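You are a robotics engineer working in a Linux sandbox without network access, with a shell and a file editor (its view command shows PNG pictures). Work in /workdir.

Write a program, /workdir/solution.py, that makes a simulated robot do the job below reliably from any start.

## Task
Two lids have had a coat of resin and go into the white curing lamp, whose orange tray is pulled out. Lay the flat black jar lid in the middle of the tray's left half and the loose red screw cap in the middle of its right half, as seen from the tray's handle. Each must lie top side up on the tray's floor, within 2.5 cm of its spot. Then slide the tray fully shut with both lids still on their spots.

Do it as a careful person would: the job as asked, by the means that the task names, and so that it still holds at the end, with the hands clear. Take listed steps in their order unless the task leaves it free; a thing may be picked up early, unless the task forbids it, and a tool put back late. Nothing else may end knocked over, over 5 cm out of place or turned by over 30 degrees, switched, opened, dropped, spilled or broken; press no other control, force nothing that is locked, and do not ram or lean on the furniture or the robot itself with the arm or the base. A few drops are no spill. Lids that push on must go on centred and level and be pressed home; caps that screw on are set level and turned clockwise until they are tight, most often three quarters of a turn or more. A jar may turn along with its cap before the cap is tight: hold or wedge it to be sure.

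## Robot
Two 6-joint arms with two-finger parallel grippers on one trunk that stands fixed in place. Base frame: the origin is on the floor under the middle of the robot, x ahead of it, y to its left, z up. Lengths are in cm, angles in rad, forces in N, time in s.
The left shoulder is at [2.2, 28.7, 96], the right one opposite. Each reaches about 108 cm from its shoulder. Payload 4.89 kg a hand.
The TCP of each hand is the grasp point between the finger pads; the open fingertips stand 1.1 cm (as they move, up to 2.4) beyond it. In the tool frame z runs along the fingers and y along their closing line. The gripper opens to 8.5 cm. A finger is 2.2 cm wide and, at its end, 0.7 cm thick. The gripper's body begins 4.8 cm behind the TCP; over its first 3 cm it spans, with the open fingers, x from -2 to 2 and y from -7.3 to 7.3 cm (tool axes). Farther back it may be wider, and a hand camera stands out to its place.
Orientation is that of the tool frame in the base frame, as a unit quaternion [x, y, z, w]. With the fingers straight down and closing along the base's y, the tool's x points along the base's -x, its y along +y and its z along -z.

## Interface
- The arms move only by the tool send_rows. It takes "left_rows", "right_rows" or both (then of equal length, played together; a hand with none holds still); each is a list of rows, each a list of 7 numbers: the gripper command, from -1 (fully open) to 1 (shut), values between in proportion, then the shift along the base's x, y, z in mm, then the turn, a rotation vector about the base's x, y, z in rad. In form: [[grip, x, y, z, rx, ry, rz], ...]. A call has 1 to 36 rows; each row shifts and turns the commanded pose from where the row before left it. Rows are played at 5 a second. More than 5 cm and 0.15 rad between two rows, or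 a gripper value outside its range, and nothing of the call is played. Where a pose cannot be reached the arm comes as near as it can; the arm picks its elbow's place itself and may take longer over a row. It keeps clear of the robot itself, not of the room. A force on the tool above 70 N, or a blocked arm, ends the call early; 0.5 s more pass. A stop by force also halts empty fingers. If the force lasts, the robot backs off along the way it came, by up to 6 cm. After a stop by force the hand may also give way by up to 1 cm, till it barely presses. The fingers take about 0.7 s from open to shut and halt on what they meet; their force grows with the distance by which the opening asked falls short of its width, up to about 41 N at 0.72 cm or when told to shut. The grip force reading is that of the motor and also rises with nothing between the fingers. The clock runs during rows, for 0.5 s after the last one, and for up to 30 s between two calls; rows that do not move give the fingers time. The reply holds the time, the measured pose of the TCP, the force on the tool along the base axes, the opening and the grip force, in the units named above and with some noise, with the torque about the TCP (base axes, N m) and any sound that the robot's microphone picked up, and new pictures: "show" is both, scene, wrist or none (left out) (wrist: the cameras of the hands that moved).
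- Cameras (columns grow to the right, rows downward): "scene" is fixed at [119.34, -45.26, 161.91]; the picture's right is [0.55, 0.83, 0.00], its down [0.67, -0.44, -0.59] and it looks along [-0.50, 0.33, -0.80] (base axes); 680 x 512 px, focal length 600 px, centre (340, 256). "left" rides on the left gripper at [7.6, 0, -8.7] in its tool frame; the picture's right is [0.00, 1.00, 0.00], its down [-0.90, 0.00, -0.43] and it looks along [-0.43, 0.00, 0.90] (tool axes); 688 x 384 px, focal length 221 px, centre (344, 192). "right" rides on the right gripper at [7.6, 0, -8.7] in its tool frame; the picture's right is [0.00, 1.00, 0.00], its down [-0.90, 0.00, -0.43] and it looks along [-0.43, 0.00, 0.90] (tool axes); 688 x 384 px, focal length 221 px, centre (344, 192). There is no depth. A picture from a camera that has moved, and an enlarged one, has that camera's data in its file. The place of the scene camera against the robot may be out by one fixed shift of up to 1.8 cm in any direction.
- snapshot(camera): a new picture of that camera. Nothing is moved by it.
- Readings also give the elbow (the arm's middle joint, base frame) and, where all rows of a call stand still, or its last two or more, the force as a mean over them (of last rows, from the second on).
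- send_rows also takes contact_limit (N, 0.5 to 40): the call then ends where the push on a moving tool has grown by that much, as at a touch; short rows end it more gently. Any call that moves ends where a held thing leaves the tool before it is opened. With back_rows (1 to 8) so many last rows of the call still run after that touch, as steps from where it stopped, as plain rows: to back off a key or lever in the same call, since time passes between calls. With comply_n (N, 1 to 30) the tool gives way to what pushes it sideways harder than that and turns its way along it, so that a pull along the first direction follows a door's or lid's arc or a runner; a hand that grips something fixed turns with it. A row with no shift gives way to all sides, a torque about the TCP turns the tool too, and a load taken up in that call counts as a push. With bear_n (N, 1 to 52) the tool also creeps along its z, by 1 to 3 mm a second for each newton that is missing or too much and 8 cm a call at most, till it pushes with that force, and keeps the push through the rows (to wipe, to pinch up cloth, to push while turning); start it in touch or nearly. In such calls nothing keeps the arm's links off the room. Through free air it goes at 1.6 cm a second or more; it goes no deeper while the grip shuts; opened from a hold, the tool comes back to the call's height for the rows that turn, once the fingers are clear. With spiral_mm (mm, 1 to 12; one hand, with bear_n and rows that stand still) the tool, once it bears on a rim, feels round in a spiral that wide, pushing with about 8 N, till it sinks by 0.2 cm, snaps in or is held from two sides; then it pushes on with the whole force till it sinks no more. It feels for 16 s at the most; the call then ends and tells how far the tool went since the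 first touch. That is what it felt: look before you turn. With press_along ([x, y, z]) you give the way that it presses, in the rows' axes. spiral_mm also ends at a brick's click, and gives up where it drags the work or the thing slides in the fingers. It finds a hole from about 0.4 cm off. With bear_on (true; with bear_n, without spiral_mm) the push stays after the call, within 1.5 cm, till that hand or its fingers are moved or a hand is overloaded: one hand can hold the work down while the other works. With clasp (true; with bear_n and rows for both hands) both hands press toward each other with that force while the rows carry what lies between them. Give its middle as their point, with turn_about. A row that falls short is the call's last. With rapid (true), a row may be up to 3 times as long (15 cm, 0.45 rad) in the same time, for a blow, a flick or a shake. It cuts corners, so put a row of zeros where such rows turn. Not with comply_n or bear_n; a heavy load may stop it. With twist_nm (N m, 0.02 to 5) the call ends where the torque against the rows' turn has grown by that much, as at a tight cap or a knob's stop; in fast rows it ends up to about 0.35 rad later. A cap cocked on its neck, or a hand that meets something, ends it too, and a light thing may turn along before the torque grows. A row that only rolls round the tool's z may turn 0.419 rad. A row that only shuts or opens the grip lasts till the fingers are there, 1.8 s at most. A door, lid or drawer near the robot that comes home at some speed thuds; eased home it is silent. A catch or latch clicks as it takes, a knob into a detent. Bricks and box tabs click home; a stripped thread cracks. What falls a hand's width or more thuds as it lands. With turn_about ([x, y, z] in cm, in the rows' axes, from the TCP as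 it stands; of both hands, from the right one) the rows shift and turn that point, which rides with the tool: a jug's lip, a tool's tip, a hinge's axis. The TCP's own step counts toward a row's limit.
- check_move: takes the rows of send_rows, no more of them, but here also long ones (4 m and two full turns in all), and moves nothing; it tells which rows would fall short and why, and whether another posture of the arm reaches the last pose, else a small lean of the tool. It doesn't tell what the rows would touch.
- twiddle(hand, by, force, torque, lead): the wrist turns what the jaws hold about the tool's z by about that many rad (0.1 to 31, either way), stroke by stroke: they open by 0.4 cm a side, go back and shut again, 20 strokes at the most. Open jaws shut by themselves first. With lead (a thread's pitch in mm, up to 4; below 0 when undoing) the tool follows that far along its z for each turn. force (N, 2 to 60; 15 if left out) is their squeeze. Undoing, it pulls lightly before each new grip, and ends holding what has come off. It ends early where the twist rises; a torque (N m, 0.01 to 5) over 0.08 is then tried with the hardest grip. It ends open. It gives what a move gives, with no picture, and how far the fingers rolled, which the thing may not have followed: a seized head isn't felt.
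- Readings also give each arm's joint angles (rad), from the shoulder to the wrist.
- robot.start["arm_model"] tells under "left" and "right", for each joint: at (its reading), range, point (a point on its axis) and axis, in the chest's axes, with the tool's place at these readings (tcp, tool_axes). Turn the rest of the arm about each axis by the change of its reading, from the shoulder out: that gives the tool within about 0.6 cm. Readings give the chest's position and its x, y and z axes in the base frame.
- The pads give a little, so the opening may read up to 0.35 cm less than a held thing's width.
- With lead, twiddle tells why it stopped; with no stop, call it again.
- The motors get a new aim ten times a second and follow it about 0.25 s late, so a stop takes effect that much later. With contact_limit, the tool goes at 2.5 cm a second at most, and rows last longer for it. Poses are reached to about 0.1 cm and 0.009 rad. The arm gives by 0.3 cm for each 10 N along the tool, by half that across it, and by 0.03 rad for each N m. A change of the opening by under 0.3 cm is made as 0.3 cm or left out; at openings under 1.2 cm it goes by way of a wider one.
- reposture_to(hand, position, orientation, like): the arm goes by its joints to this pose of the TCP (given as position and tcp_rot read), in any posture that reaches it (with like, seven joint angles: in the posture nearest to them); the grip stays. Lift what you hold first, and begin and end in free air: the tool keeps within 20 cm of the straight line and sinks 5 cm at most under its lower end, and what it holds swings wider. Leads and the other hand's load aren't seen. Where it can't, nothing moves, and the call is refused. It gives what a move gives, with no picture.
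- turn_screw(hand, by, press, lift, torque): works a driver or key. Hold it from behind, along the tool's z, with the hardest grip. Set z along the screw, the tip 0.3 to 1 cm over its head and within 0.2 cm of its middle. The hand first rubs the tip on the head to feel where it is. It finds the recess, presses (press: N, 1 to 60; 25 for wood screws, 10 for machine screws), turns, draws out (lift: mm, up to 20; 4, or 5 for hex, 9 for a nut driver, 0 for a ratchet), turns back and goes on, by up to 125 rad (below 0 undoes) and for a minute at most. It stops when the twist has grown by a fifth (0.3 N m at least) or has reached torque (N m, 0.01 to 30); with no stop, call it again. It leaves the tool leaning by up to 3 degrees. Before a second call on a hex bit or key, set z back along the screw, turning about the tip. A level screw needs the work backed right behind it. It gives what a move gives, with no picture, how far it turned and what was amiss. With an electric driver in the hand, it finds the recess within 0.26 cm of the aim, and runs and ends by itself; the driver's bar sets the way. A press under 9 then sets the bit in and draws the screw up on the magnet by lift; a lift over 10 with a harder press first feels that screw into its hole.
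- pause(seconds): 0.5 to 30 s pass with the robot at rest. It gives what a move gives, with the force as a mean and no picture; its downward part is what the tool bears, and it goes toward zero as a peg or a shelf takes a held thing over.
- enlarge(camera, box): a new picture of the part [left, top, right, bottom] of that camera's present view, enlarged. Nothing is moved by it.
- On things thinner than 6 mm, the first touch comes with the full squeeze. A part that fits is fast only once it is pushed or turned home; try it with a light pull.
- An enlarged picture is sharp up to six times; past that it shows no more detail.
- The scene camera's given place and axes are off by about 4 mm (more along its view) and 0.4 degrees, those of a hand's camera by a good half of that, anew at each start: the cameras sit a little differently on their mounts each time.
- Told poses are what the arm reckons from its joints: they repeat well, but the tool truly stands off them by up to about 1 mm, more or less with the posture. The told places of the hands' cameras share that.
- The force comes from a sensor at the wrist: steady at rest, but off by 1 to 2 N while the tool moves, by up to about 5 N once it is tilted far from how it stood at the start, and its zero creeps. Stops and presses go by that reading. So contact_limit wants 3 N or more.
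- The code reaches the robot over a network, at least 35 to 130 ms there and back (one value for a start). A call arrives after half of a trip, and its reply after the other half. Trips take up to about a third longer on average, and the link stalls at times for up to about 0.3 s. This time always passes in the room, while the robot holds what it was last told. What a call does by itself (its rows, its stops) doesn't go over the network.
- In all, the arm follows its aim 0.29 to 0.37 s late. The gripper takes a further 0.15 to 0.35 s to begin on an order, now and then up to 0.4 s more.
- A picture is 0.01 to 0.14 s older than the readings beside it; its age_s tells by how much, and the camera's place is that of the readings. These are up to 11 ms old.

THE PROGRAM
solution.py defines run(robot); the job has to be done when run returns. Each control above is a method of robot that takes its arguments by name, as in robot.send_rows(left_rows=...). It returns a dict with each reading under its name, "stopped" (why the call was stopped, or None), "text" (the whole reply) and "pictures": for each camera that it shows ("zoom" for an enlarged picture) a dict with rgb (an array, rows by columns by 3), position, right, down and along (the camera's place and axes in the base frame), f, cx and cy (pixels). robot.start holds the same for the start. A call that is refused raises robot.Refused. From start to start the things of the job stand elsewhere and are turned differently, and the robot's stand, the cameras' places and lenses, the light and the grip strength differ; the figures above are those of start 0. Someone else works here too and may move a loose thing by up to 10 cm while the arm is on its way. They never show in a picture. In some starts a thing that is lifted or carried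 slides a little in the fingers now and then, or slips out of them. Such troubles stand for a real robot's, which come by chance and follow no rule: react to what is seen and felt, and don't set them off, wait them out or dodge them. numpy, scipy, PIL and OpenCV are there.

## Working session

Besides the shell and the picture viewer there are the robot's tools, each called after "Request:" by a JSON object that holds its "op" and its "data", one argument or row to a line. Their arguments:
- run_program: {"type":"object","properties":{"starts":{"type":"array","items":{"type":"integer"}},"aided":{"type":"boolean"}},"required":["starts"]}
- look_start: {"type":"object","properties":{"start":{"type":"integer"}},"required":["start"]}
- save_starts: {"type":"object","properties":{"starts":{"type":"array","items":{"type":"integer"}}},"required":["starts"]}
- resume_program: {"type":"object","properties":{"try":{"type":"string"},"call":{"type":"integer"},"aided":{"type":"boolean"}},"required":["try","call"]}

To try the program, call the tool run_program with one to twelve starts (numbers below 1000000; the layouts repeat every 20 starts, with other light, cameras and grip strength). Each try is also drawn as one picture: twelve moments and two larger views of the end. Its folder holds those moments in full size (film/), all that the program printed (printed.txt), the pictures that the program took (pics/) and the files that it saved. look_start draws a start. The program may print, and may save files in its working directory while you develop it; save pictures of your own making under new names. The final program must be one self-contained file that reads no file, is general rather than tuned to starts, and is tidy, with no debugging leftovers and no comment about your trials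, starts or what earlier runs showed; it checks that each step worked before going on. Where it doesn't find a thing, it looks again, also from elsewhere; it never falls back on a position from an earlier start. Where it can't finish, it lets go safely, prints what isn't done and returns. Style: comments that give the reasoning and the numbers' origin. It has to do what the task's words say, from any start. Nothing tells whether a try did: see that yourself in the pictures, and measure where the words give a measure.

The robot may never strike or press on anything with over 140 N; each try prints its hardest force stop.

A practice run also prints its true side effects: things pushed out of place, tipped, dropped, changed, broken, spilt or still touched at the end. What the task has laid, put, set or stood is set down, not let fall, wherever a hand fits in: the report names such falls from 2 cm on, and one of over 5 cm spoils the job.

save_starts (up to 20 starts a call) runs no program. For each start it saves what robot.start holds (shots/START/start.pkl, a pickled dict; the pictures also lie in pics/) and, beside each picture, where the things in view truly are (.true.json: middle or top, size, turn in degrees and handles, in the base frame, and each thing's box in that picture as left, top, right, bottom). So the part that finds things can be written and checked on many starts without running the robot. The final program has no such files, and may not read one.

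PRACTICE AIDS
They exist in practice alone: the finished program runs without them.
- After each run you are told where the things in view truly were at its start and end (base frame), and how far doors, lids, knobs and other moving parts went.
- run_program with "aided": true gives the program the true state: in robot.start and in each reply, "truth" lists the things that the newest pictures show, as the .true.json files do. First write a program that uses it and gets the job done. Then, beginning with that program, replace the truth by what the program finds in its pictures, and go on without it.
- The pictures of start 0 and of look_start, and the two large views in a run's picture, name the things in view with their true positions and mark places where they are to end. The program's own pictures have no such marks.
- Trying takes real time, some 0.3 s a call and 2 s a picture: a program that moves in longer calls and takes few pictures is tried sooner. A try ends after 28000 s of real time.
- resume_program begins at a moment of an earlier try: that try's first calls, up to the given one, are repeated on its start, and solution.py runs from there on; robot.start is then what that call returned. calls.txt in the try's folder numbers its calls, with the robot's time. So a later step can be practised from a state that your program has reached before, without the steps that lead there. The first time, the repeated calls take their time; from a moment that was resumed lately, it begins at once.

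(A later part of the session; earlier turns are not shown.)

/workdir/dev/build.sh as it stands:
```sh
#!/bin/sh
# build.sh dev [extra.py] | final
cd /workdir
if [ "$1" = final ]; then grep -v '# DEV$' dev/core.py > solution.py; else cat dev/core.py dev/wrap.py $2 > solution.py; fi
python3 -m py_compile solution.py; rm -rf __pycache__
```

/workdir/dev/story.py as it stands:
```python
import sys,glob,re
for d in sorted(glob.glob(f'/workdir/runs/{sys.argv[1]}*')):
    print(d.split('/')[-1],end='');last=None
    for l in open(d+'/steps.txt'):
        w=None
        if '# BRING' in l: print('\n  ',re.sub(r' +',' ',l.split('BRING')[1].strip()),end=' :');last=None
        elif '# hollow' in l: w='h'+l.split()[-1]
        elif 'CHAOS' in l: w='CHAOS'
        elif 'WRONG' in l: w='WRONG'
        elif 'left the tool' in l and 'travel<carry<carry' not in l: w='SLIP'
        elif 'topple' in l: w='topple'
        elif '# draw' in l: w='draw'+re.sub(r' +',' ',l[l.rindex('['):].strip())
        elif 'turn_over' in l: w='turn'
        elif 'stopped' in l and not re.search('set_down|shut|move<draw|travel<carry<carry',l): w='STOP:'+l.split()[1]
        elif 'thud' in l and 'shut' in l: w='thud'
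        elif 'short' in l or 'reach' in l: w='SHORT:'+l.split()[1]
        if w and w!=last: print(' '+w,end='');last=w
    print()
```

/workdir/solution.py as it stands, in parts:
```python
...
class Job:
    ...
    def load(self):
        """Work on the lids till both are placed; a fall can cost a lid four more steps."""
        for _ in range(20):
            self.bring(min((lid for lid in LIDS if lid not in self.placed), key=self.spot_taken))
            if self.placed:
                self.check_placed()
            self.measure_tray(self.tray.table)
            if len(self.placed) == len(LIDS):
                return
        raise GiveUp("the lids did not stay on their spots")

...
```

```bash
cd /workdir; cut -c1-230 runs/011_start44/steps.txt
```

```text
4.7 get_ready [61.55, -42.87, 101.96] gap 8.51 F[0.4, 0.0, 0.0] [([82.0, -10.0, 78.7], 0), ([85.0, -24.0, 79.0], 0), 12.5] 
6.2 move<shift<get_ready [61.54, -42.86, 108.01] gap 8.51 F[0.5, 0.1, 0.2] [([82.0, -10.0, 78.7], 0), ([85.0, -24.0, 79.0], 0), 12.5] 
10.1 get_ready [75.96, -19.97, 108.02] gap 8.51 F[-0.9, -1.2, -0.6] [([82.0, -10.0, 78.7], 0), ([85.0, -24.0, 79.0], 0), 12.5] 
   pic0 look<get_ready [([82.0, -10.0, 78.7], 0), ([85.0, -24.0, 79.0], 0), 12.5]
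      # mount [-0.3   0.06  0.36]
11.4 move<find_lamp [76.06, -20.08, 107.99] gap 8.51 F[-1.0, -1.4, -0.9] [([82.0, -10.0, 78.7], 0), ([85.0, -24.0, 79.0], 0), 12.5] 
   pic1 look<find_lamp [([82.0, -10.0, 78.7], 0), ([85.0, -24.0, 79.0], 0), 12.5]
14.5 move<travel<measure_tray [91.34, -16.83, 91.43] gap 8.51 F[-0.6, -1.2, -1.1] [([82.0, -10.0, 78.7], 0), ([85.0, -24.0, 79.0], 0), 12.5] 
   pic2 look<measure_tray<find_lamp [([82.0, -10.0, 78.7], 0), ([85.0, -24.0, 79.0], 0), 12.5]
      # tray [ 98.93 -16.94  77.97] 0.13
17.1 move<travel<look_down_on [80.91, -16.95, 101.96] gap 8.51 F[-0.6, -0.8, -1.4] [([82.0, -10.0, 78.7], 0), ([85.0, -24.0, 79.0], 0), 12.5] 
   pic3 look<look_down_on<search [([82.0, -10.0, 78.7], 0), ([85.0, -24.0, 79.0], 0), 12.5]
      # find black jar lid [-16.93   7.05   0.75] 0.97 
19.6 move<travel<look_down_on [79.96, -10.0, 90.17] gap 8.51 F[-0.7, -1.2, -0.9] [([82.0, -10.0, 78.7], 0), ([85.0, -24.0, 79.0], 0), 12.5] 
   pic4 look<look_down_on<search [([82.0, -10.0, 78.7], 0), ([85.0, -24.0, 79.0], 0), 12.5]
      # find black jar lid [-16.98   6.95   0.75] 0.99 
      # find red screw cap [-14.02  -7.05   1.05] 0.98 
   pic5 look_closely<upside_down<bring [([82.0, -10.0, 78.7], 0), ([85.0, -24.0, 79.0], 0), 12.5]
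      # hollow black jar lid 0.04
      # plan (Grip(heading=0.1306537577278163, lean=36), Grip(heading=0.1306537577278163, lean=36))
21.5 open_to<pick<carry [79.95, -9.99, 90.19] gap 7.13 F[-0.7, -1.2, -0.9] [([82.0, -10.0, 78.7], 0), ([85.0, -24.0, 79.0], 0), 12.5] 
23.2 move<travel<pick [81.4, -10.01, 86.47] gap 7.13 F[-0.7, -1.1, -0.9] [([82.0, -10.0, 78.7], 0), ([85.0, -24.0, 79.0], 0), 12.5] 
   pic6 look<still_at<pick [([82.0, -10.0, 78.7], 0), ([85.0, -24.0, 79.0], 0), 12.5]
      # find black jar lid [-16.98   6.95   0.75] 0.99 
26.6 move<pick<carry [81.35, -10.05, 80.48] gap 7.13 F[-0.5, -0.7, -0.9] [([82.0, -10.0, 78.7], 0), ([85.0, -24.0, 79.0], 0), 12.5] 
   pic7 look<still_at<pick [([82.0, -10.0, 78.7], 0), ([85.0, -24.0, 79.0], 0), 12.5]
      # find black jar lid [-16.98   6.95   0.75] 0.99 
28.4 open_to<close_on_lid<pick [81.34, -10.05, 80.48] gap 5.08 F[-0.3, -0.8, -0.7] [([82.0, -10.0, 78.8], 0), ([85.0, -24.0, 79.0], 0), 12.5] 
32.1 move<travel<carry [105.23, -13.0, 90.15] gap 5.08 F[-1.0, -1.0, -1.1] [([105.9, -12.9, 88.4], 1), ([85.0, -24.0, 79.0], 0), 12.5] 
36.0 move<lower<carry [105.69, -13.04, 82.82] gap 5.04 F[-0.9, -0.6, -0.8] [([106.2, -13.0, 81.1], 1), ([85.0, -24.0, 79.0], 0), 12.5] 
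39.0 move<lower<carry [105.75, -13.01, 81.88] gap 5.04 F[-0.4, -0.9, 0.3] [([106.3, -13.0, 80.2], 1), ([85.0, -24.0, 79.0], 0), 12.49] ['stopped in row 12 (right hand): the force on the tool changed by as much as']
40.5 open_to<carry<bring [105.75, -13.01, 81.88] gap 5.96 F[-0.6, -1.0, -0.4] [([106.3, -13.0, 80.2], 0), ([85.0, -24.0, 79.0], 0), 12.49] 
42.6 move<carry<bring [105.12, -13.03, 90.12] gap 5.96 F[-0.7, -0.7, -0.9] [([106.3, -13.0, 80.2], 0), ([85.0, -24.0, 79.0], 0), 12.49] 
44.3 move<travel<look_down_on [100.79, -16.96, 90.13] gap 5.96 F[-0.8, -0.6, -0.7] [([106.3, -13.0, 80.2], 0), ([85.0, -24.0, 79.0], 0), 12.49] 
   pic8 look<look_down_on<check_placed [([106.3, -13.0, 80.2], 0), ([85.0, -24.0, 79.0], 0), 12.49]
      # find black jar lid [7.3  3.9  2.15] 0.92 
   pic9 look_closely<upside_down<check_placed [([106.3, -13.0, 80.2], 0), ([85.0, -24.0, 79.0], 0), 12.49]
      # hollow black jar lid 0.05
46.8 move<travel<measure_tray [90.92, -16.93, 92.03] gap 5.96 F[-0.6, -1.1, -1.1] [([106.3, -13.0, 80.2], 0), ([85.0, -24.0, 79.0], 0), 12.49] 
   pic10 look<measure_tray<load [([106.3, -13.0, 80.2], 0), ([85.0, -24.0, 79.0], 0), 12.49]
      # tray [ 98.93 -16.91  77.97] 0.04
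49.1 move<travel<look_down_on [82.94, -24.01, 90.16] gap 5.96 F[-0.6, -0.2, -0.8] [([106.3, -13.0, 80.2], 0), ([85.0, -24.0, 79.0], 0), 12.49] 
   pic11 look<look_down_on<search [([106.3, -13.0, 80.2], 0), ([85.0, -24.0, 79.0], 0), 12.49]
      # find red screw cap [-14.01  -7.06   1.05] 0.99 
      # find black jar lid [-0.05  3.74  0.75] 0.15 
   pic12 look_closely<upside_down<bring [([106.3, -13.0, 80.2], 0), ([85.0, -24.0, 79.0], 0), 12.49]
      # hollow red screw cap 0.03
      # plan (Grip(heading=-3.9639898864709413, lean=30), Grip(heading=-3.9639898864709413, lean=30))
51.1 open_to<pick<carry [82.94, -23.99, 90.16] gap 7.04 F[-0.6, -0.1, -0.7] [([106.3, -13.0, 80.2], 0), ([85.0, -24.0, 79.0], 0), 12.49] 
52.8 move<travel<pick [84.51, -23.96, 86.49] gap 7.04 F[-0.2, -0.4, 0.0] [([106.3, -13.0, 80.2], 0), ([85.0, -24.0, 79.0], 0), 12.49] 
   pic13 look<still_at<pick [([106.3, -13.0, 80.2], 0), ([85.0, -24.0, 79.0], 0), 12.49]
      # find red screw cap [-14.01  -7.11   1.05] 0.99 
56.2 move<pick<carry [84.42, -23.93, 80.49] gap 7.04 F[-0.6, -0.8, -0.6] [([106.3, -13.0, 80.2], 0), ([85.0, -24.0, 79.0], 0), 12.49] 
   pic14 look<still_at<pick [([106.3, -13.0, 80.2], 0), ([85.0, -24.0, 79.0], 0), 12.49]
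      # find red screw cap [-13.96  -7.11   1.05] 0.99 
58.1 open_to<close_on_lid<pick [84.43, -23.94, 80.53] gap 5.08 F[-0.4, -0.3, -0.1] [([106.3, -13.0, 80.2], 0), ([85.0, -23.9, 79.1], 0), 12.49] 
61.6 move<travel<carry [105.21, -20.69, 90.19] gap 5.08 F[-0.5, -0.4, -0.4] [([106.3, -13.0, 80.2], 0), ([105.8, -20.7, 88.7], 1), 12.49] 
65.5 move<lower<carry [105.82, -20.86, 82.79] gap 5.08 F[-0.5, -0.8, 0.0] [([106.3, -13.0, 80.2], 0), ([106.4, -20.8, 81.3], 1), 12.49] 
68.2 move<lower<carry [105.84, -20.83, 81.95] gap 5.08 F[-0.4, -0.9, 0.2] [([106.3, -13.0, 80.2], 0), ([106.4, -20.8, 80.5], 0), 12.5] ['stopped in row 11 (right hand): the force on the tool changed by as much as']
69.7 open_to<carry<bring [105.83, -20.83, 81.95] gap 5.89 F[-0.5, -0.6, -0.4] [([106.3, -13.0, 80.2], 0), ([106.4, -20.8, 80.5], 0), 12.5] 
71.8 move<carry<bring [105.26, -20.77, 90.18] gap 5.89 F[-1.0, -0.5, -0.3] [([106.3, -13.0, 80.2], 0), ([106.4, -20.8, 80.5], 0), 12.5] 
73.5 move<travel<look_down_on [100.87, -16.91, 90.14] gap 5.89 F[-1.0, -0.8, -0.4] [([106.3, -13.0, 80.2], 0), ([106.4, -20.8, 80.5], 0), 12.5] 
   pic15 look<look_down_on<check_placed [([106.3, -13.0, 80.2], 0), ([106.4, -20.8, 80.5], 0), 12.5]
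      # find black jar lid [7.3  3.9  2.15] 0.91 
   pic16 look_closely<upside_down<check_placed [([106.3, -13.0, 80.2], 0), ([106.4, -20.8, 80.5], 0), 12.5]
      # hollow black jar lid 0.04
      # find red screw cap [ 7.4  -3.9   2.45] 0.98 
   pic17 look_closely<upside_down<check_placed [([106.3, -13.0, 80.2], 0), ([106.4, -20.8, 80.5], 0), 12.5]
      # hollow red screw cap -0.07
76.3 move<travel<measure_tray [90.96, -16.92, 92.02] gap 5.89 F[-0.4, -1.0, -1.1] [([106.3, -13.0, 80.2], 0), ([106.4, -20.8, 80.5], 0), 12.5] 
   pic18 look<measure_tray<load [([106.3, -13.0, 80.2], 0), ([106.4, -20.8, 80.5], 0), 12.5]
      # tray [ 98.98 -16.99  77.97] 0.42
78.4 open_to<shut [90.98, -16.92, 92.02] gap 0.0 F[-0.4, -1.0, -1.3] [([106.3, -13.0, 80.2], 0), ([106.4, -20.8, 80.5], 0), 12.5] 
80.1 move<travel<shut [90.91, -16.91, 86.91] gap 0.0 F[-0.9, -0.7, -0.5] [([106.3, -13.0, 80.2], 0), ([106.4, -20.8, 80.5], 0), 12.5] 
82.0 move<shut [92.41, -16.91, 84.87] gap 0.0 F[-0.7, -1.1, -0.8] [([106.3, -13.0, 80.2], 0), ([106.4, -20.8, 80.5], 0), 12.5] 
89.7 move<shut [105.72, -16.86, 84.91] gap 0.0 F[-1.8, -1.5, 0.0] [([117.9, -13.0, 80.2], 0), ([118.0, -20.8, 80.5], 0), 0.86] 
95.2 move<shut [106.61, -16.85, 84.93] gap 0.0 F[-1.6, -1.2, 0.3] [([118.8, -13.0, 80.2], 0), ([118.9, -20.8, 80.5], 0), -0.0] ['stopped in row 24 (right hand): the force on the tool changed by as much as']
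96.7 move<shift<shut [102.65, -16.9, 85.86] gap 0.0 F[-0.9, -0.7, -1.2] [([118.8, -13.0, 80.2], 0), ([118.9, -20.8, 80.5], 0), -0.0] 
98.4 move<travel<measure_tray [103.45, -16.95, 91.94] gap 0.0 F[-0.8, -1.5, -1.6] [([118.8, -13.0, 80.2], 0), ([118.9, -20.8, 80.5], 0), -0.0] 
   pic19 look<measure_tray<shut [([118.8, -13.0, 80.2], 0), ([118.9, -20.8, 80.5], 0), -0.0]
      # tray [111.47 -16.91  77.97] 0.21
```

View /workdir/runs/011_start44/film.png

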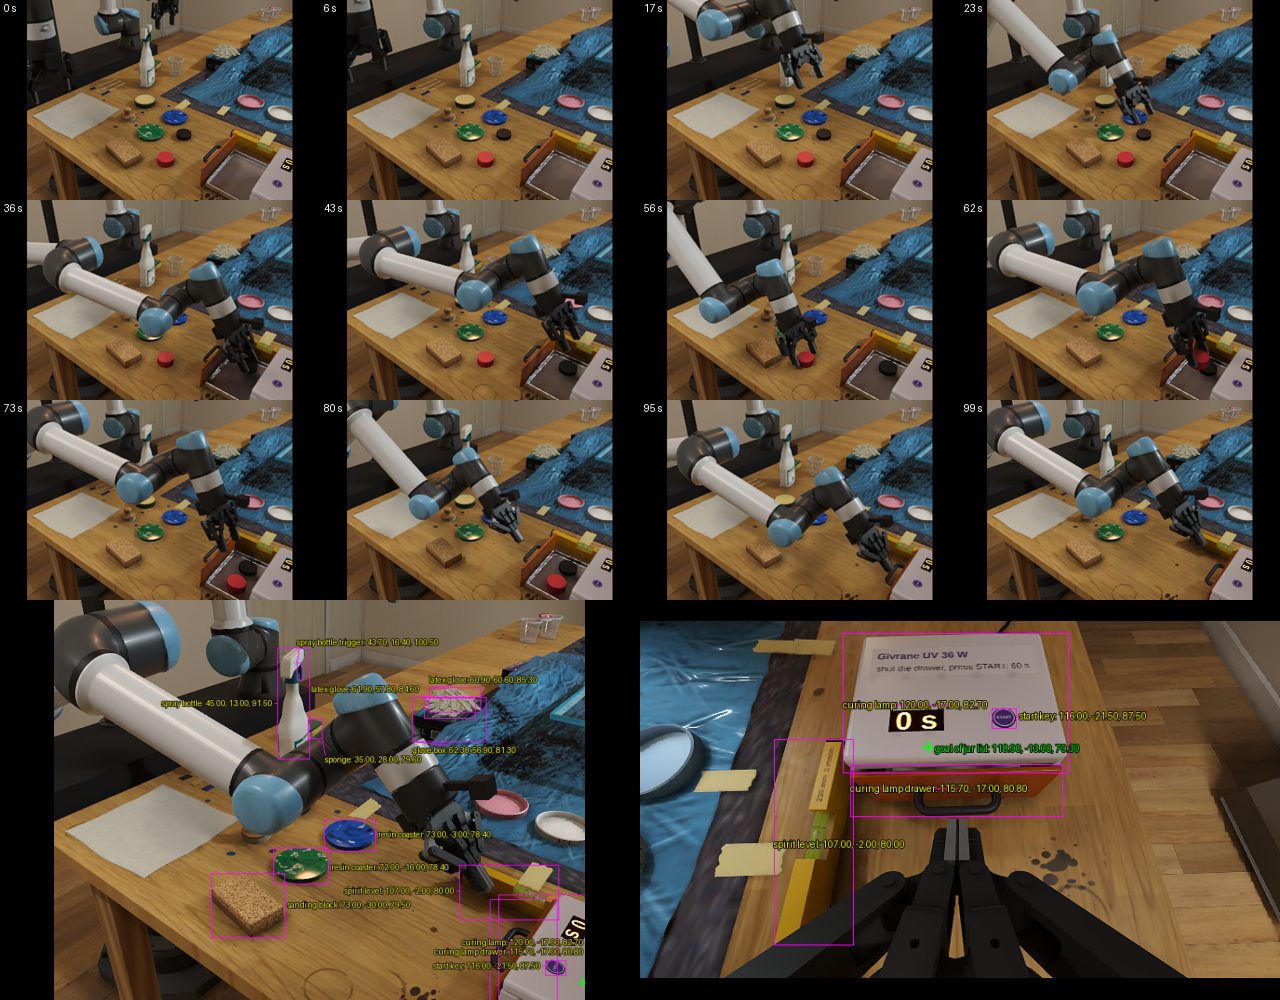

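```bash
cd /workdir; dev/build.sh dev dev/x_chaos.py; sed -i 's/for _ in range(20):/for _ in range(30):/' solution.py; sed -i "s/set_down|shut/move<lower|shut/" dev/story.py
```

```text
(no output)
```

Request:
{"op": "run_program", "data": {
  "starts": [43,45,53],
  "aided": true
}}

```text
start 43: the program ran to its end; ended at 816 s after 480 calls; force stops 0; side effects: none; picture: runs/012_start43/film.png
truly, at the start (base frame, cm): jar lid middle [77.0, -5.0, 78.7], turned -90.0 degrees; curing lamp tray top [100.9, -12.0, 79.3], turned -90.0 degrees; resin canister cap middle [80.0, -19.0, 79.0], turned -90.0 degrees; curing lamp drawer middle [98.2, -12.0, 80.8], slid to 12.5 (shut 0.0, open 12.5); spray bottle trigger middle [38.8, 21.4, 100.5], turned to -0.0 degrees (shut 0.0, open 20.0); sanding block middle [68.0, -25.0, 79.5], turned -10.0 degrees; resin coaster middle [68.0, 2.0, 78.4], turned -50.0 degrees; spray bottle middle [40.0, 18.0, 91.5], turned -70.0 degrees; wax tin middle [52.0, 3.0, 79.2], turned -90.0 degrees; coaster mould middle [86.0, 30.0, 79.1], turned -90.0 degrees; dosing cup middle [44.0, 35.0, 82.1], turned -90.0 degrees; felt polishing pad middle [54.0, -9.0, 80.2], turned -90.0 degrees; resin coaster middle [67.0, -11.0, 78.4], turned -10.0 degrees; cotton cloth middle [36.2, -19.2, 78.1], its own corners [[23.1, -7.5, 78.1], [24.3, -31.4, 78.1], [48.5, -30.4, 78.1], [47.3, -6.5, 78.1]], 100% lying open; coaster mould middle [99.0, 29.0, 79.1], turned -90.0 degrees; sponge middle [30.0, 33.0, 79.6]
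truly, at the end (base frame, cm): jar lid middle [113.9, -8.0, 80.2], turned -72.0 degrees; resin canister cap middle [113.8, -15.9, 80.5], turned -171.0 degrees; curing lamp drawer middle [110.6, -12.0, 80.8], slid to -0.0 (shut 0.0, open 12.5); start key middle [111.0, -16.5, 87.5], slid to -0.0 (shut 0.0, open 0.2); curing lamp middle [114.9, -12.0, 82.7], turned -90.0 degrees; spirit level middle [102.0, 3.0, 80.0], turned -2.0 degrees; resin coaster middle [67.0, -11.0, 78.4], turned -10.0 degrees; sanding block middle [67.9, -25.0, 79.5], turned -10.0 degrees; resin coaster middle [68.0, 2.0, 78.4], turned -50.0 degrees; spray bottle trigger middle [38.8, 21.4, 100.5], turned to -0.0 degrees (shut 0.0, open 20.0); latex glove middle [56.9, 62.8, 84.6]; latex glove middle [56.0, 65.6, 85.3]; glove box middle [57.3, 61.9, 81.3], turned -84.0 degrees; dosing cup middle [44.0, 35.0, 82.1], turned -90.0 degrees; coaster mould middle [86.0, 30.0, 79.1], turned -90.0 degrees; coaster mould middle [99.0, 29.0, 79.1], turned -90.0 degrees
truly, parts that move: curing lamp drawer slides from 0 (shut) to 125 (open) mm: 125 at the start, -0 to 125 on the way, -0 at the end; spray bottle trigger turns from 0 (shut) to 20 (open) degrees: -0 at the start, -0 to -0 on the way, -0 at the end; start key slides from 0 (shut) to 2 (open) mm: -0 at the start, -0 to -0 on the way, -0 at the end
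Done: both lids lie on their spots and the tray is shut.

start 45: the program ran to its end; ended at 638 s after 385 calls; force stops 0; side effects: none; picture: runs/012_start45/film.png
truly, at the start (base frame, cm): jar lid middle [77.0, -10.0, 78.7], turned -90.0 degrees; curing lamp tray top [100.9, -17.0, 79.3], turned -90.0 degrees; resin canister cap middle [80.0, -24.0, 79.0], turned -90.0 degrees; curing lamp drawer middle [98.2, -17.0, 80.8], slid to 12.5 (shut 0.0, open 12.5); spray bottle middle [40.0, 13.0, 91.5], turned -70.0 degrees; wax tin middle [52.0, -2.0, 79.2], turned -90.0 degrees; sanding block middle [68.0, -30.0, 79.5], turned -10.0 degrees; resin coaster middle [68.0, -3.0, 78.4], turned -50.0 degrees; felt polishing pad middle [54.0, -14.0, 80.2], turned -90.0 degrees; dosing cup middle [44.0, 30.0, 82.1], turned -90.0 degrees; stirring stick middle [32.0, -1.0, 78.1], turned -87.0 degrees; resin coaster middle [67.0, -16.0, 78.4], turned -10.0 degrees; sponge middle [30.0, 28.0, 79.6]; cotton cloth middle [36.2, -24.2, 78.1], its own corners [[23.1, -12.5, 78.1], [24.3, -36.4, 78.1], [48.5, -35.4, 78.1], [47.3, -11.5, 78.1]], 100% lying open; coaster mould middle [86.0, 25.0, 79.1], turned -90.0 degrees
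truly, at the end (base frame, cm): jar lid middle [114.0, -12.9, 80.2], turned -141.0 degrees; resin canister cap middle [113.9, -20.8, 80.5], turned -40.0 degrees; curing lamp drawer middle [110.7, -17.0, 80.8], slid to -0.0 (shut 0.0, open 12.5); start key middle [111.0, -21.5, 87.5], slid to -0.0 (shut 0.0, open 0.2); curing lamp middle [115.0, -17.0, 82.7], turned -90.0 degrees; spirit level middle [102.0, -2.0, 80.0], turned -2.0 degrees; latex glove middle [56.9, 57.8, 84.6]; resin coaster middle [67.0, -16.0, 78.4], turned -10.0 degrees; latex glove middle [55.9, 60.6, 85.3]; sanding block middle [68.0, -30.0, 79.5], turned -10.0 degrees; glove box middle [57.3, 56.9, 81.3], turned -84.0 degrees; resin coaster middle [68.0, -3.0, 78.4], turned -50.0 degrees; dosing cup middle [44.0, 30.0, 82.1], turned -90.0 degrees; spray bottle middle [40.0, 13.0, 91.5], turned -70.0 degrees; coaster mould middle [99.0, 24.0, 79.1], turned -90.0 degrees; coaster mould middle [113.0, 22.5, 79.1], turned -90.0 degrees
truly, parts that move: curing lamp drawer slides from 0 (shut) to 125 (open) mm: 125 at the start, -0 to 125 on the way, -0 at the end; start key slides from 0 (shut) to 2 (open) mm: -0 at the start, -0 to -0 on the way, -0 at the end
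Done: both lids lie on their spots and the tray is shut.

start 53: the program ran to its end; ended at 812 s after 479 calls; force stops 0; side effects: none; picture: runs/012_start53/film.png
truly, at the start (base frame, cm): jar lid middle [82.0, -10.0, 78.7], turned -90.0 degrees; curing lamp tray top [105.9, -17.0, 79.3], turned -90.0 degrees; resin canister cap middle [85.0, -24.0, 79.0], turned -90.0 degrees; curing lamp drawer middle [103.2, -17.0, 80.8], slid to 12.5 (shut 0.0, open 12.5); spray bottle trigger middle [43.7, 16.4, 100.5], turned to -0.0 degrees (shut 0.0, open 20.0); spray bottle middle [45.0, 13.0, 91.5], turned -70.0 degrees; wax tin middle [57.0, -2.0, 79.2], turned -90.0 degrees; resin coaster middle [73.0, -3.0, 78.4], turned -50.0 degrees; felt polishing pad middle [59.0, -14.0, 80.2], turned -90.0 degrees; dosing cup middle [49.0, 30.0, 82.1], turned -90.0 degrees; cotton cloth middle [41.2, -24.2, 78.1], its own corners [[28.1, -12.5, 78.1], [29.3, -36.4, 78.1], [53.5, -35.4, 78.1], [52.3, -11.5, 78.1]], 100% lying open; resin coaster middle [72.0, -16.0, 78.4], turned -10.0 degrees; sanding block middle [73.0, -30.0, 79.5], turned -10.0 degrees; stirring stick middle [37.0, -1.0, 78.1], turned -87.0 degrees; coaster mould middle [91.0, 25.0, 79.1], turned -90.0 degrees; stirring stick middle [33.5, -1.0, 78.1], turned -91.0 degrees
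truly, at the end (base frame, cm): jar lid middle [118.9, -13.1, 80.2], turned -32.0 degrees; resin canister cap middle [118.9, -20.9, 80.5], turned -98.0 degrees; curing lamp drawer middle [115.7, -17.0, 80.8], slid to -0.0 (shut 0.0, open 12.5); start key middle [116.0, -21.5, 87.5], slid to -0.0 (shut 0.0, open 0.2); curing lamp middle [120.0, -17.0, 82.7], turned -90.0 degrees; spirit level middle [107.0, -2.0, 80.0], turned -2.0 degrees; resin coaster middle [72.0, -16.0, 78.4], turned -10.0 degrees; sanding block middle [73.0, -30.0, 79.5], turned -10.0 degrees; spray bottle trigger middle [43.7, 16.4, 100.5], turned to -0.0 degrees (shut 0.0, open 20.0); glove box middle [62.3, 56.9, 81.3], turned -84.0 degrees; resin coaster middle [73.0, -3.0, 78.4], turned -50.0 degrees; dosing cup middle [49.0, 30.0, 82.1], turned -90.0 degrees; coaster mould middle [104.0, 24.0, 79.1], turned -90.0 degrees; spray bottle middle [45.0, 13.0, 91.5], turned -70.0 degrees; coaster mould middle [118.0, 22.5, 79.1], turned -90.0 degrees
truly, parts that move: curing lamp drawer slides from 0 (shut) to 125 (open) mm: 125 at the start, -0 to 125 on the way, -0 at the end; spray bottle trigger turns from 0 (shut) to 20 (open) degrees: -0 at the start, -0 to -0 on the way, -0 at the end; start key slides from 0 (shut) to 2 (open) mm: -0 at the start, -0 to -0 on the way, -0 at the end
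Done: both lids lie on their spots and the tray is shut.
```

```bash
cd /workdir; python3 dev/story.py 012
```

```text
012_start43
   bla [-17. 7.1 0.7] 0 12.50 : h0.04 CHAOS
   bla [-5.2 5.4 0.7] 0 12.50 : h0.05 draw[-4. 0.02 0. ]
   bla [-8.5 5.3 0.7] 0 12.50 : h0.06 CHAOS
   bla [10.3 4.3 2.2] 180 12.50 : h0.72 draw[-3.25 -2.25 0. ]
   bla [9. 2.1 2.2] 180 12.50 : h0.77 turn
   bla [-17. 7.7 0.7] 0 12.50 : h0.05 CHAOS
   bla [7.2 5.3 2.2] 180 12.50 : h0.65 STOP:move<pick<carry
   bla [7.1 5.2 2.2] 180 12.45 : h0.79 draw[ 0.02 -3.25 0. ]
   bla [7.3 3.2 2.2] 180 12.37 : h0.50 turn
   bla [-16.9 7.9 0.7] 0 12.37 : h0.04 CHAOS
   bla [-4.6 9.7 0.7] 180 12.37 : h0.68 turn
   bla [-17. 7.8 0.7] 0 12.37 : h0.06 h0.03
   red [-14. -6.9 1. ] 0 12.37 : h0.04 CHAOS h0.04
   red [-5.4 -5.7 1. ] 0 12.37 : h0.01 draw[-4. -0.04 0. ] h0.04
   red [-8.5 -5.8 1. ] 0 12.37 : h0.04 CHAOS h0.01
   red [-17.7 -11.7 1. ] 0 12.37 : h0.01 CHAOS h0.02
   red [ 7.4 -5.7 2.5] 180 12.37 : h0.67 draw[-0.02 2.25 0. ] h0.05
   red [ 7.6 -4.5 2.5] 180 12.29 : h0.61 turn h0.03
   red [-13. -0.2 1. ] 0 12.30 : h0.03 CHAOS h0.03
   red [-12.4 -7. 1. ] 180 12.30 : h0.52 turn h0.02
   red [-13.1 -0.1 1. ] 0 12.30 : h0.03 h0.02 h-0.06
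012_start45
   bla [-17. 6.8 0.8] 0 12.50 : h0.03 CHAOS
   bla [-7. 10.3 0.8] 180 12.50 : h0.71 turn
   bla [-13.1 8.1 0.8] 0 12.50 : h0.04 CHAOS
   bla [-3.9 6.7 0.8] 0 12.50 : h0.04 draw[-3.25 2.25 0. ]
   bla [-6.7 8.7 0.8] 0 12.50 : h0.06 CHAOS
   bla [5.1 4.5 2.3] 0 12.50 : h0.08 h0.04
   red [-14.1 -7.1 1.1] 0 12.38 : h0.03 CHAOS h0.03
   red [-9.4 -5.7 1.1] 180 12.38 : h0.43 turn h0.03
   red [-13. 0.2 1.1] 0 12.38 : h0.02 CHAOS h0.02
   red [-5.4 4.2 1.1] 0 12.38 : h0.01 draw[-4. 0.03 0. ] h0.03
   red [-8.5 4.3 1.1] 0 12.38 : h0.04 CHAOS h0.03
   red [-4.7 2.3 1.1] 180 12.38 : h0.38 draw[-4. -0. 0.] h0.04
   red [-8.5 2.2 1.1] 180 12.38 : h0.44 turn h0.03
   red [-13.1 0.2 1.1] 0 12.38 : h0.04 CHAOS h0.03
   red [-12.8 -2.8 1.1] 180 12.38 : h0.39 turn h0.03
   red [-13.1 0.1 1.1] 0 12.38 : h0.02 h0.03 h-0.06
012_start53
   bla [-16.9 7.1 0.7] 0 12.50 : h0.07 CHAOS
   bla [-7.9 13.9 0.7] 180 12.50 : h0.80 turn
   bla [-17. 7.8 0.7] 0 12.50 : h0.04 CHAOS
   bla [-12.3 4.3 0.7] 0 12.50 : h0.04 CHAOS
   bla [-7.2 10.4 0.7] 180 12.50 : h0.78 turn
   bla [-17. 8. 0.7] 0 12.50 : h0.03 CHAOS
   bla [-7.6 13. 0.7] 180 12.50 : h0.77 turn
   bla [-17. 7.8 0.7] 0 12.50 : h0.06 h0.02
   red [-14. -6.9 1. ] 0 12.50 : h0.03 CHAOS h0.03
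   red [ -7.3 -10.3 1. ] 180 12.48 : h0.63 turn h0.03
   red [-13.1 -0.3 1. ] 0 12.48 : h0.02 CHAOS h0.02
   red [-4.4 1.3 1. ] 0 12.48 : h-0.13 draw[-4. -0.02 0. ] h0.03
   red [-8. 1.5 1. ] 0 12.48 : h0.04 CHAOS h0.02
   red [ 5.2 -3.3 2.5] 0 12.47 : h-0.01 h0.02
   red [-12.9 -0.2 1. ] 0 12.47 : h0.03 CHAOS h0.01
   red [ 4.7 -3.6 2.5] 0 12.47 : h-0.01 draw[0.24 1. 0. ] h0.03
   red [ 4.7 -3.6 2.5] 0 12.33 : h-0.00 draw[0.24 1. 0. ] h0.02
   red [ 4.7 -3.6 2.5] 0 12.22 : h0.01 draw[0.24 1. 0. ] h0.03
   red [ 4.7 -3.6 2.5] 0 12.10 : h-0.01 h0.01
   red [ 5.1 -3.6 2.5] 0 12.46 : h0.02
   red [-13. -0. 1.] 0 12.46 : h0.02 h0.01 h-0.08
```

```bash
cd /workdir; grep -n 'BRING' runs/012_start53/steps.txt | tail -8; awk '/BRING red \[ 4.7/{c++} c>=3' runs/012_start53/steps.txt | grep -v 'pic[0-9]\|# find\|# tray' | cut -c1-250 | head -90
```

```text
461:      # BRING red [ 5.2 -3.3  2.5] 0 12.47
492:      # BRING red [-12.9  -0.2   1. ] 0 12.47
520:      # BRING red [ 4.7 -3.6  2.5] 0 12.47
548:      # BRING red [ 4.7 -3.6  2.5] 0 12.33
576:      # BRING red [ 4.7 -3.6  2.5] 0 12.22
604:      # BRING red [ 4.7 -3.6  2.5] 0 12.10
640:      # BRING red [ 5.1 -3.6  2.5] 0 12.46
671:      # BRING red [-13.  -0.   1.] 0 12.46
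      # BRING red [ 4.7 -3.6  2.5] 0 12.22
654.5 move<travel<travel [101.95, -20.66, 90.17] gap 7.08 F[0.1, 0.1, -1.4] [([106.7, -13.1, 80.2], 0), ([104.0, -20.6, 80.5], 0), 12.22] 
      # hollow red screw cap 0.01
      # plan None
658.3 move<travel<travel [84.18, -17.09, 101.87] gap 7.08 F[-0.3, -0.2, -1.4] [([106.7, -13.1, 80.2], 0), ([104.0, -20.6, 80.5], 0), 12.22] 
      # plan None
      # draw (array([ 0.74,  0.11, -0.  ]), 28, 8) [0.24 1.   0.  ]
662.1 open_to<draw<draw_clear [84.19, -17.09, 101.87] gap 0.0 F[-0.3, 0.0, -1.6] [([106.7, -13.1, 80.2], 0), ([104.0, -20.6, 80.5], 0), 12.22] 
665.0 move<travel<travel [103.16, -20.28, 88.79] gap 0.0 F[0.1, -0.2, -1.0] [([106.7, -13.1, 80.2], 0), ([104.0, -20.6, 80.5], 0), 12.22] 
667.7 move<draw<draw_clear [104.56, -20.53, 84.79] gap 0.0 F[-0.3, -0.1, -1.5] [([106.7, -13.1, 80.2], 0), ([104.0, -20.6, 80.5], 0), 12.22] 
670.3 move<draw<draw_clear [104.57, -20.52, 84.12] gap 0.0 F[0.1, -0.2, -0.2] [([106.7, -13.1, 80.2], 0), ([104.0, -20.6, 80.5], 0), 12.21] ['stopped in row 10 (right hand): the force on the tool changed by as much as']
672.2 move<shift<draw [104.84, -19.67, 84.09] gap 0.0 F[-0.5, -3.5, 4.7] [([106.8, -13.1, 80.2], 0), ([104.1, -20.6, 80.5], 0), 12.1] 
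674.0 move<shift<draw [104.8, -19.5, 86.78] gap 0.0 F[-0.2, -0.2, -1.8] [([106.8, -13.1, 80.2], 0), ([104.1, -20.6, 80.5], 0), 12.1] 
675.7 move<travel<travel [104.76, -19.55, 90.74] gap 0.0 F[0.2, -0.2, -1.5] [([106.8, -13.1, 80.2], 0), ([104.1, -20.6, 80.5], 0), 12.1] 
677.6 open_to<draw<draw_clear [104.79, -19.53, 90.72] gap 7.08 F[0.1, -0.1, -1.2] [([106.8, -13.1, 80.2], 0), ([104.1, -20.6, 80.5], 0), 12.1] 
679.4 move<travel<travel [101.18, -17.08, 90.19] gap 7.08 F[0.1, 0.0, -1.6] [([106.8, -13.1, 80.2], 0), ([104.1, -20.6, 80.5], 0), 12.1] 
      # hollow black jar lid 0.03
681.9 move<travel<travel [91.2, -17.06, 91.98] gap 7.08 F[-0.1, 0.9, -2.2] [([106.8, -13.1, 80.2], 0), ([104.1, -20.6, 80.5], 0), 12.1] 
      # BRING red [ 4.7 -3.6  2.5] 0 12.10
684.2 move<travel<travel [102.0, -20.63, 90.11] gap 7.08 F[-0.3, 0.0, -1.6] [([106.8, -13.1, 80.2], 0), ([104.1, -20.6, 80.5], 0), 12.1] 
      # hollow red screw cap -0.01
      # plan None
688.0 move<travel<travel [84.33, -17.12, 101.94] gap 7.08 F[-0.2, 0.0, -1.9] [([106.8, -13.1, 80.2], 0), ([104.1, -20.6, 80.5], 0), 12.1] 
      # plan (Grip(heading=-3.568517191771044, lean=22), Grip(heading=0.4314828082289561, lean=22))
690.0 open_to<pick<carry [84.34, -17.12, 101.94] gap 5.87 F[-0.3, 0.3, -1.6] [([106.8, -13.1, 80.2], 0), ([104.1, -20.6, 80.5], 0), 12.1] 
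692.8 move<travel<travel [103.33, -20.52, 90.4] gap 5.87 F[-0.4, 0.0, -1.3] [([106.8, -13.1, 80.2], 0), ([104.1, -20.6, 80.5], 0), 12.1] 
697.3 move<pick<carry [103.7, -20.6, 81.88] gap 5.87 F[-0.1, -0.2, -1.1] [([106.8, -13.1, 80.2], 0), ([104.1, -20.6, 80.5], 0), 12.1] 
700.0 open_to<close_on_lid<pick [103.7, -20.6, 81.89] gap 5.08 F[-0.1, -0.1, -1.1] [([106.8, -13.1, 80.2], 0), ([104.1, -20.7, 80.5], 0), 12.1] 
701.3 move<travel<travel [103.52, -20.57, 89.14] gap 5.08 F[-0.2, -0.1, -1.5] [([106.8, -13.1, 80.2], 0), ([103.9, -20.6, 87.7], 0), 12.1] 
703.4 move<lower<carry [101.3, -20.22, 88.42] gap 5.08 F[0.6, -0.3, -0.3] [([106.5, -13.1, 80.2], 0), ([101.7, -20.3, 87.0], 0), 12.37] ['stopped in row 2 (right hand): the force on the tool changed by as much as ']
704.7 move<lower<carry [101.28, -20.18, 88.42] gap 5.08 F[-1.2, -1.1, 1.8] [([106.5, -13.1, 80.2], 0), ([101.7, -20.3, 87.0], 0), 12.38] ['stopped in row 3 (right hand): the force on the tool changed by as much as ']
709.4 move<lower<carry [99.72, -19.87, 87.66] gap 5.08 F[-1.8, 0.4, 4.0] [([106.3, -13.1, 79.8], 3), ([100.1, -19.9, 86.3], 0), 12.49] ['stopped in row 21 (right hand): the force on the tool changed by as much as']
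711.1 move<travel<travel [103.17, -20.61, 89.77] gap 5.08 F[-0.5, -0.3, -1.4] [([106.4, -13.1, 80.2], 0), ([103.6, -20.6, 88.4], 1), 12.5] 
714.8 move<lower<carry [103.71, -20.57, 82.82] gap 5.08 F[-0.2, -0.1, -1.2] [([106.4, -13.1, 80.2], 0), ([104.1, -20.6, 81.4], 1), 12.5] 
717.7 move<lower<carry [103.75, -20.53, 81.89] gap 5.08 F[0.2, -0.2, 0.5] [([106.4, -13.1, 80.2], 0), ([104.2, -20.6, 80.5], 0), 12.46] ['stopped in row 11 (right hand): the force on the tool changed by as much as']
719.2 open_to<carry<carry [103.74, -20.53, 81.88] gap 5.87 F[-0.3, -0.2, -1.0] [([106.4, -13.1, 80.2], 0), ([104.1, -20.6, 80.5], 0), 12.46] 
721.4 move<carry<carry [103.12, -20.61, 90.18] gap 5.87 F[-0.5, -0.4, -1.6] [([106.4, -13.1, 80.2], 0), ([104.1, -20.6, 80.5], 0), 12.46] 
723.1 move<travel<travel [101.27, -17.1, 90.15] gap 5.87 F[-0.5, 0.3, -1.8] [([106.4, -13.1, 80.2], 0), ([104.1, -20.6, 80.5], 0), 12.46] 
      # hollow black jar lid 0.01
725.7 move<travel<travel [91.38, -17.03, 91.97] gap 5.87 F[-0.5, 1.1, -2.4] [([106.4, -13.1, 80.2], 0), ([104.1, -20.6, 80.5], 0), 12.46] 
      # BRING red [ 5.1 -3.6  2.5] 0 12.46
727.9 move<travel<travel [102.14, -20.67, 90.11] gap 5.87 F[-0.9, 0.1, -1.9] [([106.4, -13.1, 80.2], 0), ([104.1, -20.6, 80.5], 0), 12.46] 
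      # hollow red screw cap 0.02
      # plan None
731.7 move<travel<travel [84.01, -17.07, 101.97] gap 5.87 F[-0.4, 0.3, -1.6] [([106.4, -13.1, 80.2], 0), ([104.1, -20.6, 80.5], 0), 12.46] 
      # plan (Grip(heading=-3.5632511981633312, lean=24), Grip(heading=0.4367488018366686, lean=24))
735.2 move<travel<travel [103.69, -20.56, 87.89] gap 5.87 F[-0.4, -0.1, -1.4] [([106.4, -13.1, 80.2], 0), ([104.1, -20.6, 80.5], 0), 12.46] 
738.7 move<pick<carry [103.74, -20.58, 81.88] gap 5.87 F[-0.3, 0.0, -1.4] [([106.4, -13.1, 80.2], 0), ([104.1, -20.6, 80.5], 0), 12.46] 
740.4 open_to<close_on_lid<pick [103.75, -20.58, 81.88] gap 5.08 F[-0.3, -0.2, -1.3] [([106.4, -13.1, 80.2], 0), ([104.1, -20.6, 80.5], 0), 12.46] 
743.5 move<travel<travel [85.03, -17.06, 90.18] gap 5.08 F[-0.5, -0.1, -1.5] [([106.4, -13.1, 80.2], 0), ([85.4, -17.1, 88.8], 0), 12.46] 
748.0 move<lower<carry [85.61, -17.13, 81.35] gap 5.08 F[-0.6, 0.2, -1.6] [([106.4, -13.1, 80.2], 0), ([86.0, -17.1, 80.0], 1), 12.46] 
750.8 move<lower<carry [85.6, -17.11, 80.45] gap 5.08 F[-0.5, -0.4, -0.5] [([106.4, -13.1, 80.2], 0), ([86.0, -17.1, 79.1], 1), 12.46] ['stopped in row 11 (right hand): the force on the tool changed by as much as']
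752.5 open_to<carry<carry [85.6, -17.11, 80.45] gap 5.87 F[-0.5, -0.5, -0.9] [([106.4, -13.1, 80.2], 0), ([86.0, -17.1, 79.0], 0), 12.46] 
754.9 move<carry<carry [85.09, -17.12, 90.14] gap 5.87 F[-0.4, -0.2, -1.6] [([106.4, -13.1, 80.2], 0), ([86.0, -17.1, 79.0], 0), 12.46] 
757.4 move<travel<travel [100.9, -17.02, 90.12] gap 5.87 F[-0.6, 0.1, -1.6] [([106.4, -13.1, 80.2], 0), ([86.0, -17.1, 79.0], 0), 12.46] 
      # hollow black jar lid 0.02
759.9 move<travel<travel [91.04, -17.07, 92.07] gap 5.87 F[-0.4, 0.9, -1.9] [([106.4, -13.1, 80.2], 0), ([86.0, -17.1, 79.0], 0), 12.46] 
      # BRING red [-13.  -0.   1.] 0 12.46
762.0 move<travel<travel [83.96, -17.12, 90.12] gap 5.87 F[-0.2, 0.3, -1.6] [([106.4, -13.1, 80.2], 0), ([86.0, -17.1, 79.0], 0), 12.46] 
      # hollow red screw cap 0.02
      # plan (Grip(heading=0.2939382319133623, lean=30), Grip(heading=-3.706061768086638, lean=30))
764.0 open_to<pick<carry [83.96, -17.12, 90.1] gap 7.08 F[0.0, 0.3, -1.7] [([106.4, -13.1, 80.2], 0), ([86.0, -17.1, 79.0], 0), 12.46] 
765.7 move<travel<travel [85.55, -17.1, 86.5] gap 7.08 F[-0.6, 0.0, -1.4] [([106.4, -13.1, 80.2], 0), ([86.0, -17.1, 79.0], 0), 12.46] 
769.2 move<pick<carry [85.55, -17.1, 80.49] gap 7.08 F[-0.1, 0.1, -1.3] [([106.4, -13.1, 80.2], 0), ([86.0, -17.1, 79.0], 0), 12.46] 
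771.5 open_to<close_on_lid<pick [85.55, -17.09, 80.49] gap 5.08 F[-0.4, 0.4, -1.5] [([106.4, -13.1, 80.2], 0), ([86.0, -17.1, 79.1], 0), 12.46] 
774.8 move<travel<travel [105.35, -20.84, 90.16] gap 5.08 F[-0.2, 0.1, -1.7] [([106.4, -13.1, 80.2], 0), ([105.8, -20.9, 88.7], 0), 12.46] 
778.7 move<lower<carry [105.86, -20.83, 82.84] gap 5.08 F[-0.5, -0.1, -1.6] [([106.4, -13.1, 80.2], 0), ([106.3, -20.9, 81.4], 0), 12.46] 
781.6 move<lower<carry [105.95, -20.81, 81.93] gap 5.08 F[0.0, 0.3, -1.0] [([106.4, -13.1, 80.2], 0), ([106.4, -20.9, 80.5], 0), 12.46] ['stopped in row 12 (right hand): the force on the tool changed by as much as']
783.2 open_to<carry<carry [105.95, -20.81, 81.93] gap 5.87 F[-0.2, 0.4, -1.7] [([106.4, -13.1, 80.2], 0), ([106.4, -20.9, 80.5], 0), 12.46] 
785.3 move<carry<carry [105.32, -20.84, 90.19] gap 5.87 F[-0.6, 0.3, -1.5] [([106.4, -13.1, 80.2], 0), ([106.4, -20.9, 80.5], 0), 12.46] 
787.0 move<travel<travel [100.88, -16.99, 90.1] gap 5.87 F[-0.3, 0.2, -1.6] [([106.4, -13.1, 80.2], 0), ([106.4, -20.9, 80.5], 0), 12.46] 
      # hollow black jar lid 0.01
      # hollow red screw cap -0.08
789.8 move<travel<travel [90.96, -17.06, 91.95] gap 5.87 F[-0.1, 1.1, -2.3] [([106.4, -13.1, 80.2], 0), ([106.4, -20.9, 80.5], 0), 12.46] 
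791.7 open_to<shut [90.97, -17.05, 91.94] gap 0.0 F[-0.1, 1.0, -2.4] [([106.4, -13.1, 80.2], 0), ([106.4, -20.9, 80.5], 0), 12.46] 
793.4 move<travel<travel [90.96, -16.84, 86.91] gap 0.0 F[-0.1, 0.8, -2.1] [([106.4, -13.1, 80.2], 0), ([106.4, -20.9, 80.5], 0), 12.46] 
795.3 move<shut [92.42, -16.85, 84.87] gap 0.0 F[0.0, 1.1, -2.0] [([106.4, -13.1, 80.2], 0), ([106.4, -20.9, 80.5], 0), 12.46] 
803.0 move<shut [105.63, -16.82, 84.93] gap 0.0 F[-0.5, 1.4, -2.4] [([118.0, -13.1, 80.2], 0), ([118.0, -20.9, 80.5], 0), 0.92] 
809.1 move<shut [106.72, -16.78, 85.1] gap 0.0 F[-0.7, 0.7, -0.9] [([118.9, -13.1, 80.2], 0), ([118.9, -20.9, 80.5], 0), -0.0] ['stopped in row 27 (right hand): the force on the tool changed by as much as']
810.6 move<shift<shut [102.69, -16.83, 85.9] gap 0.0 F[-0.2, 1.3, -2.5] [([118.9, -13.1, 80.2], 0), ([118.9, -20.9, 80.5], 0), -0.0] 
812.3 move<travel<travel [103.44, -16.98, 91.96] gap 0.0 F[0.0, 1.0, -2.5] [([118.9, -13.1, 80.2], 0), ([118.9, -20.9, 80.5], 0), -0.0] 
```

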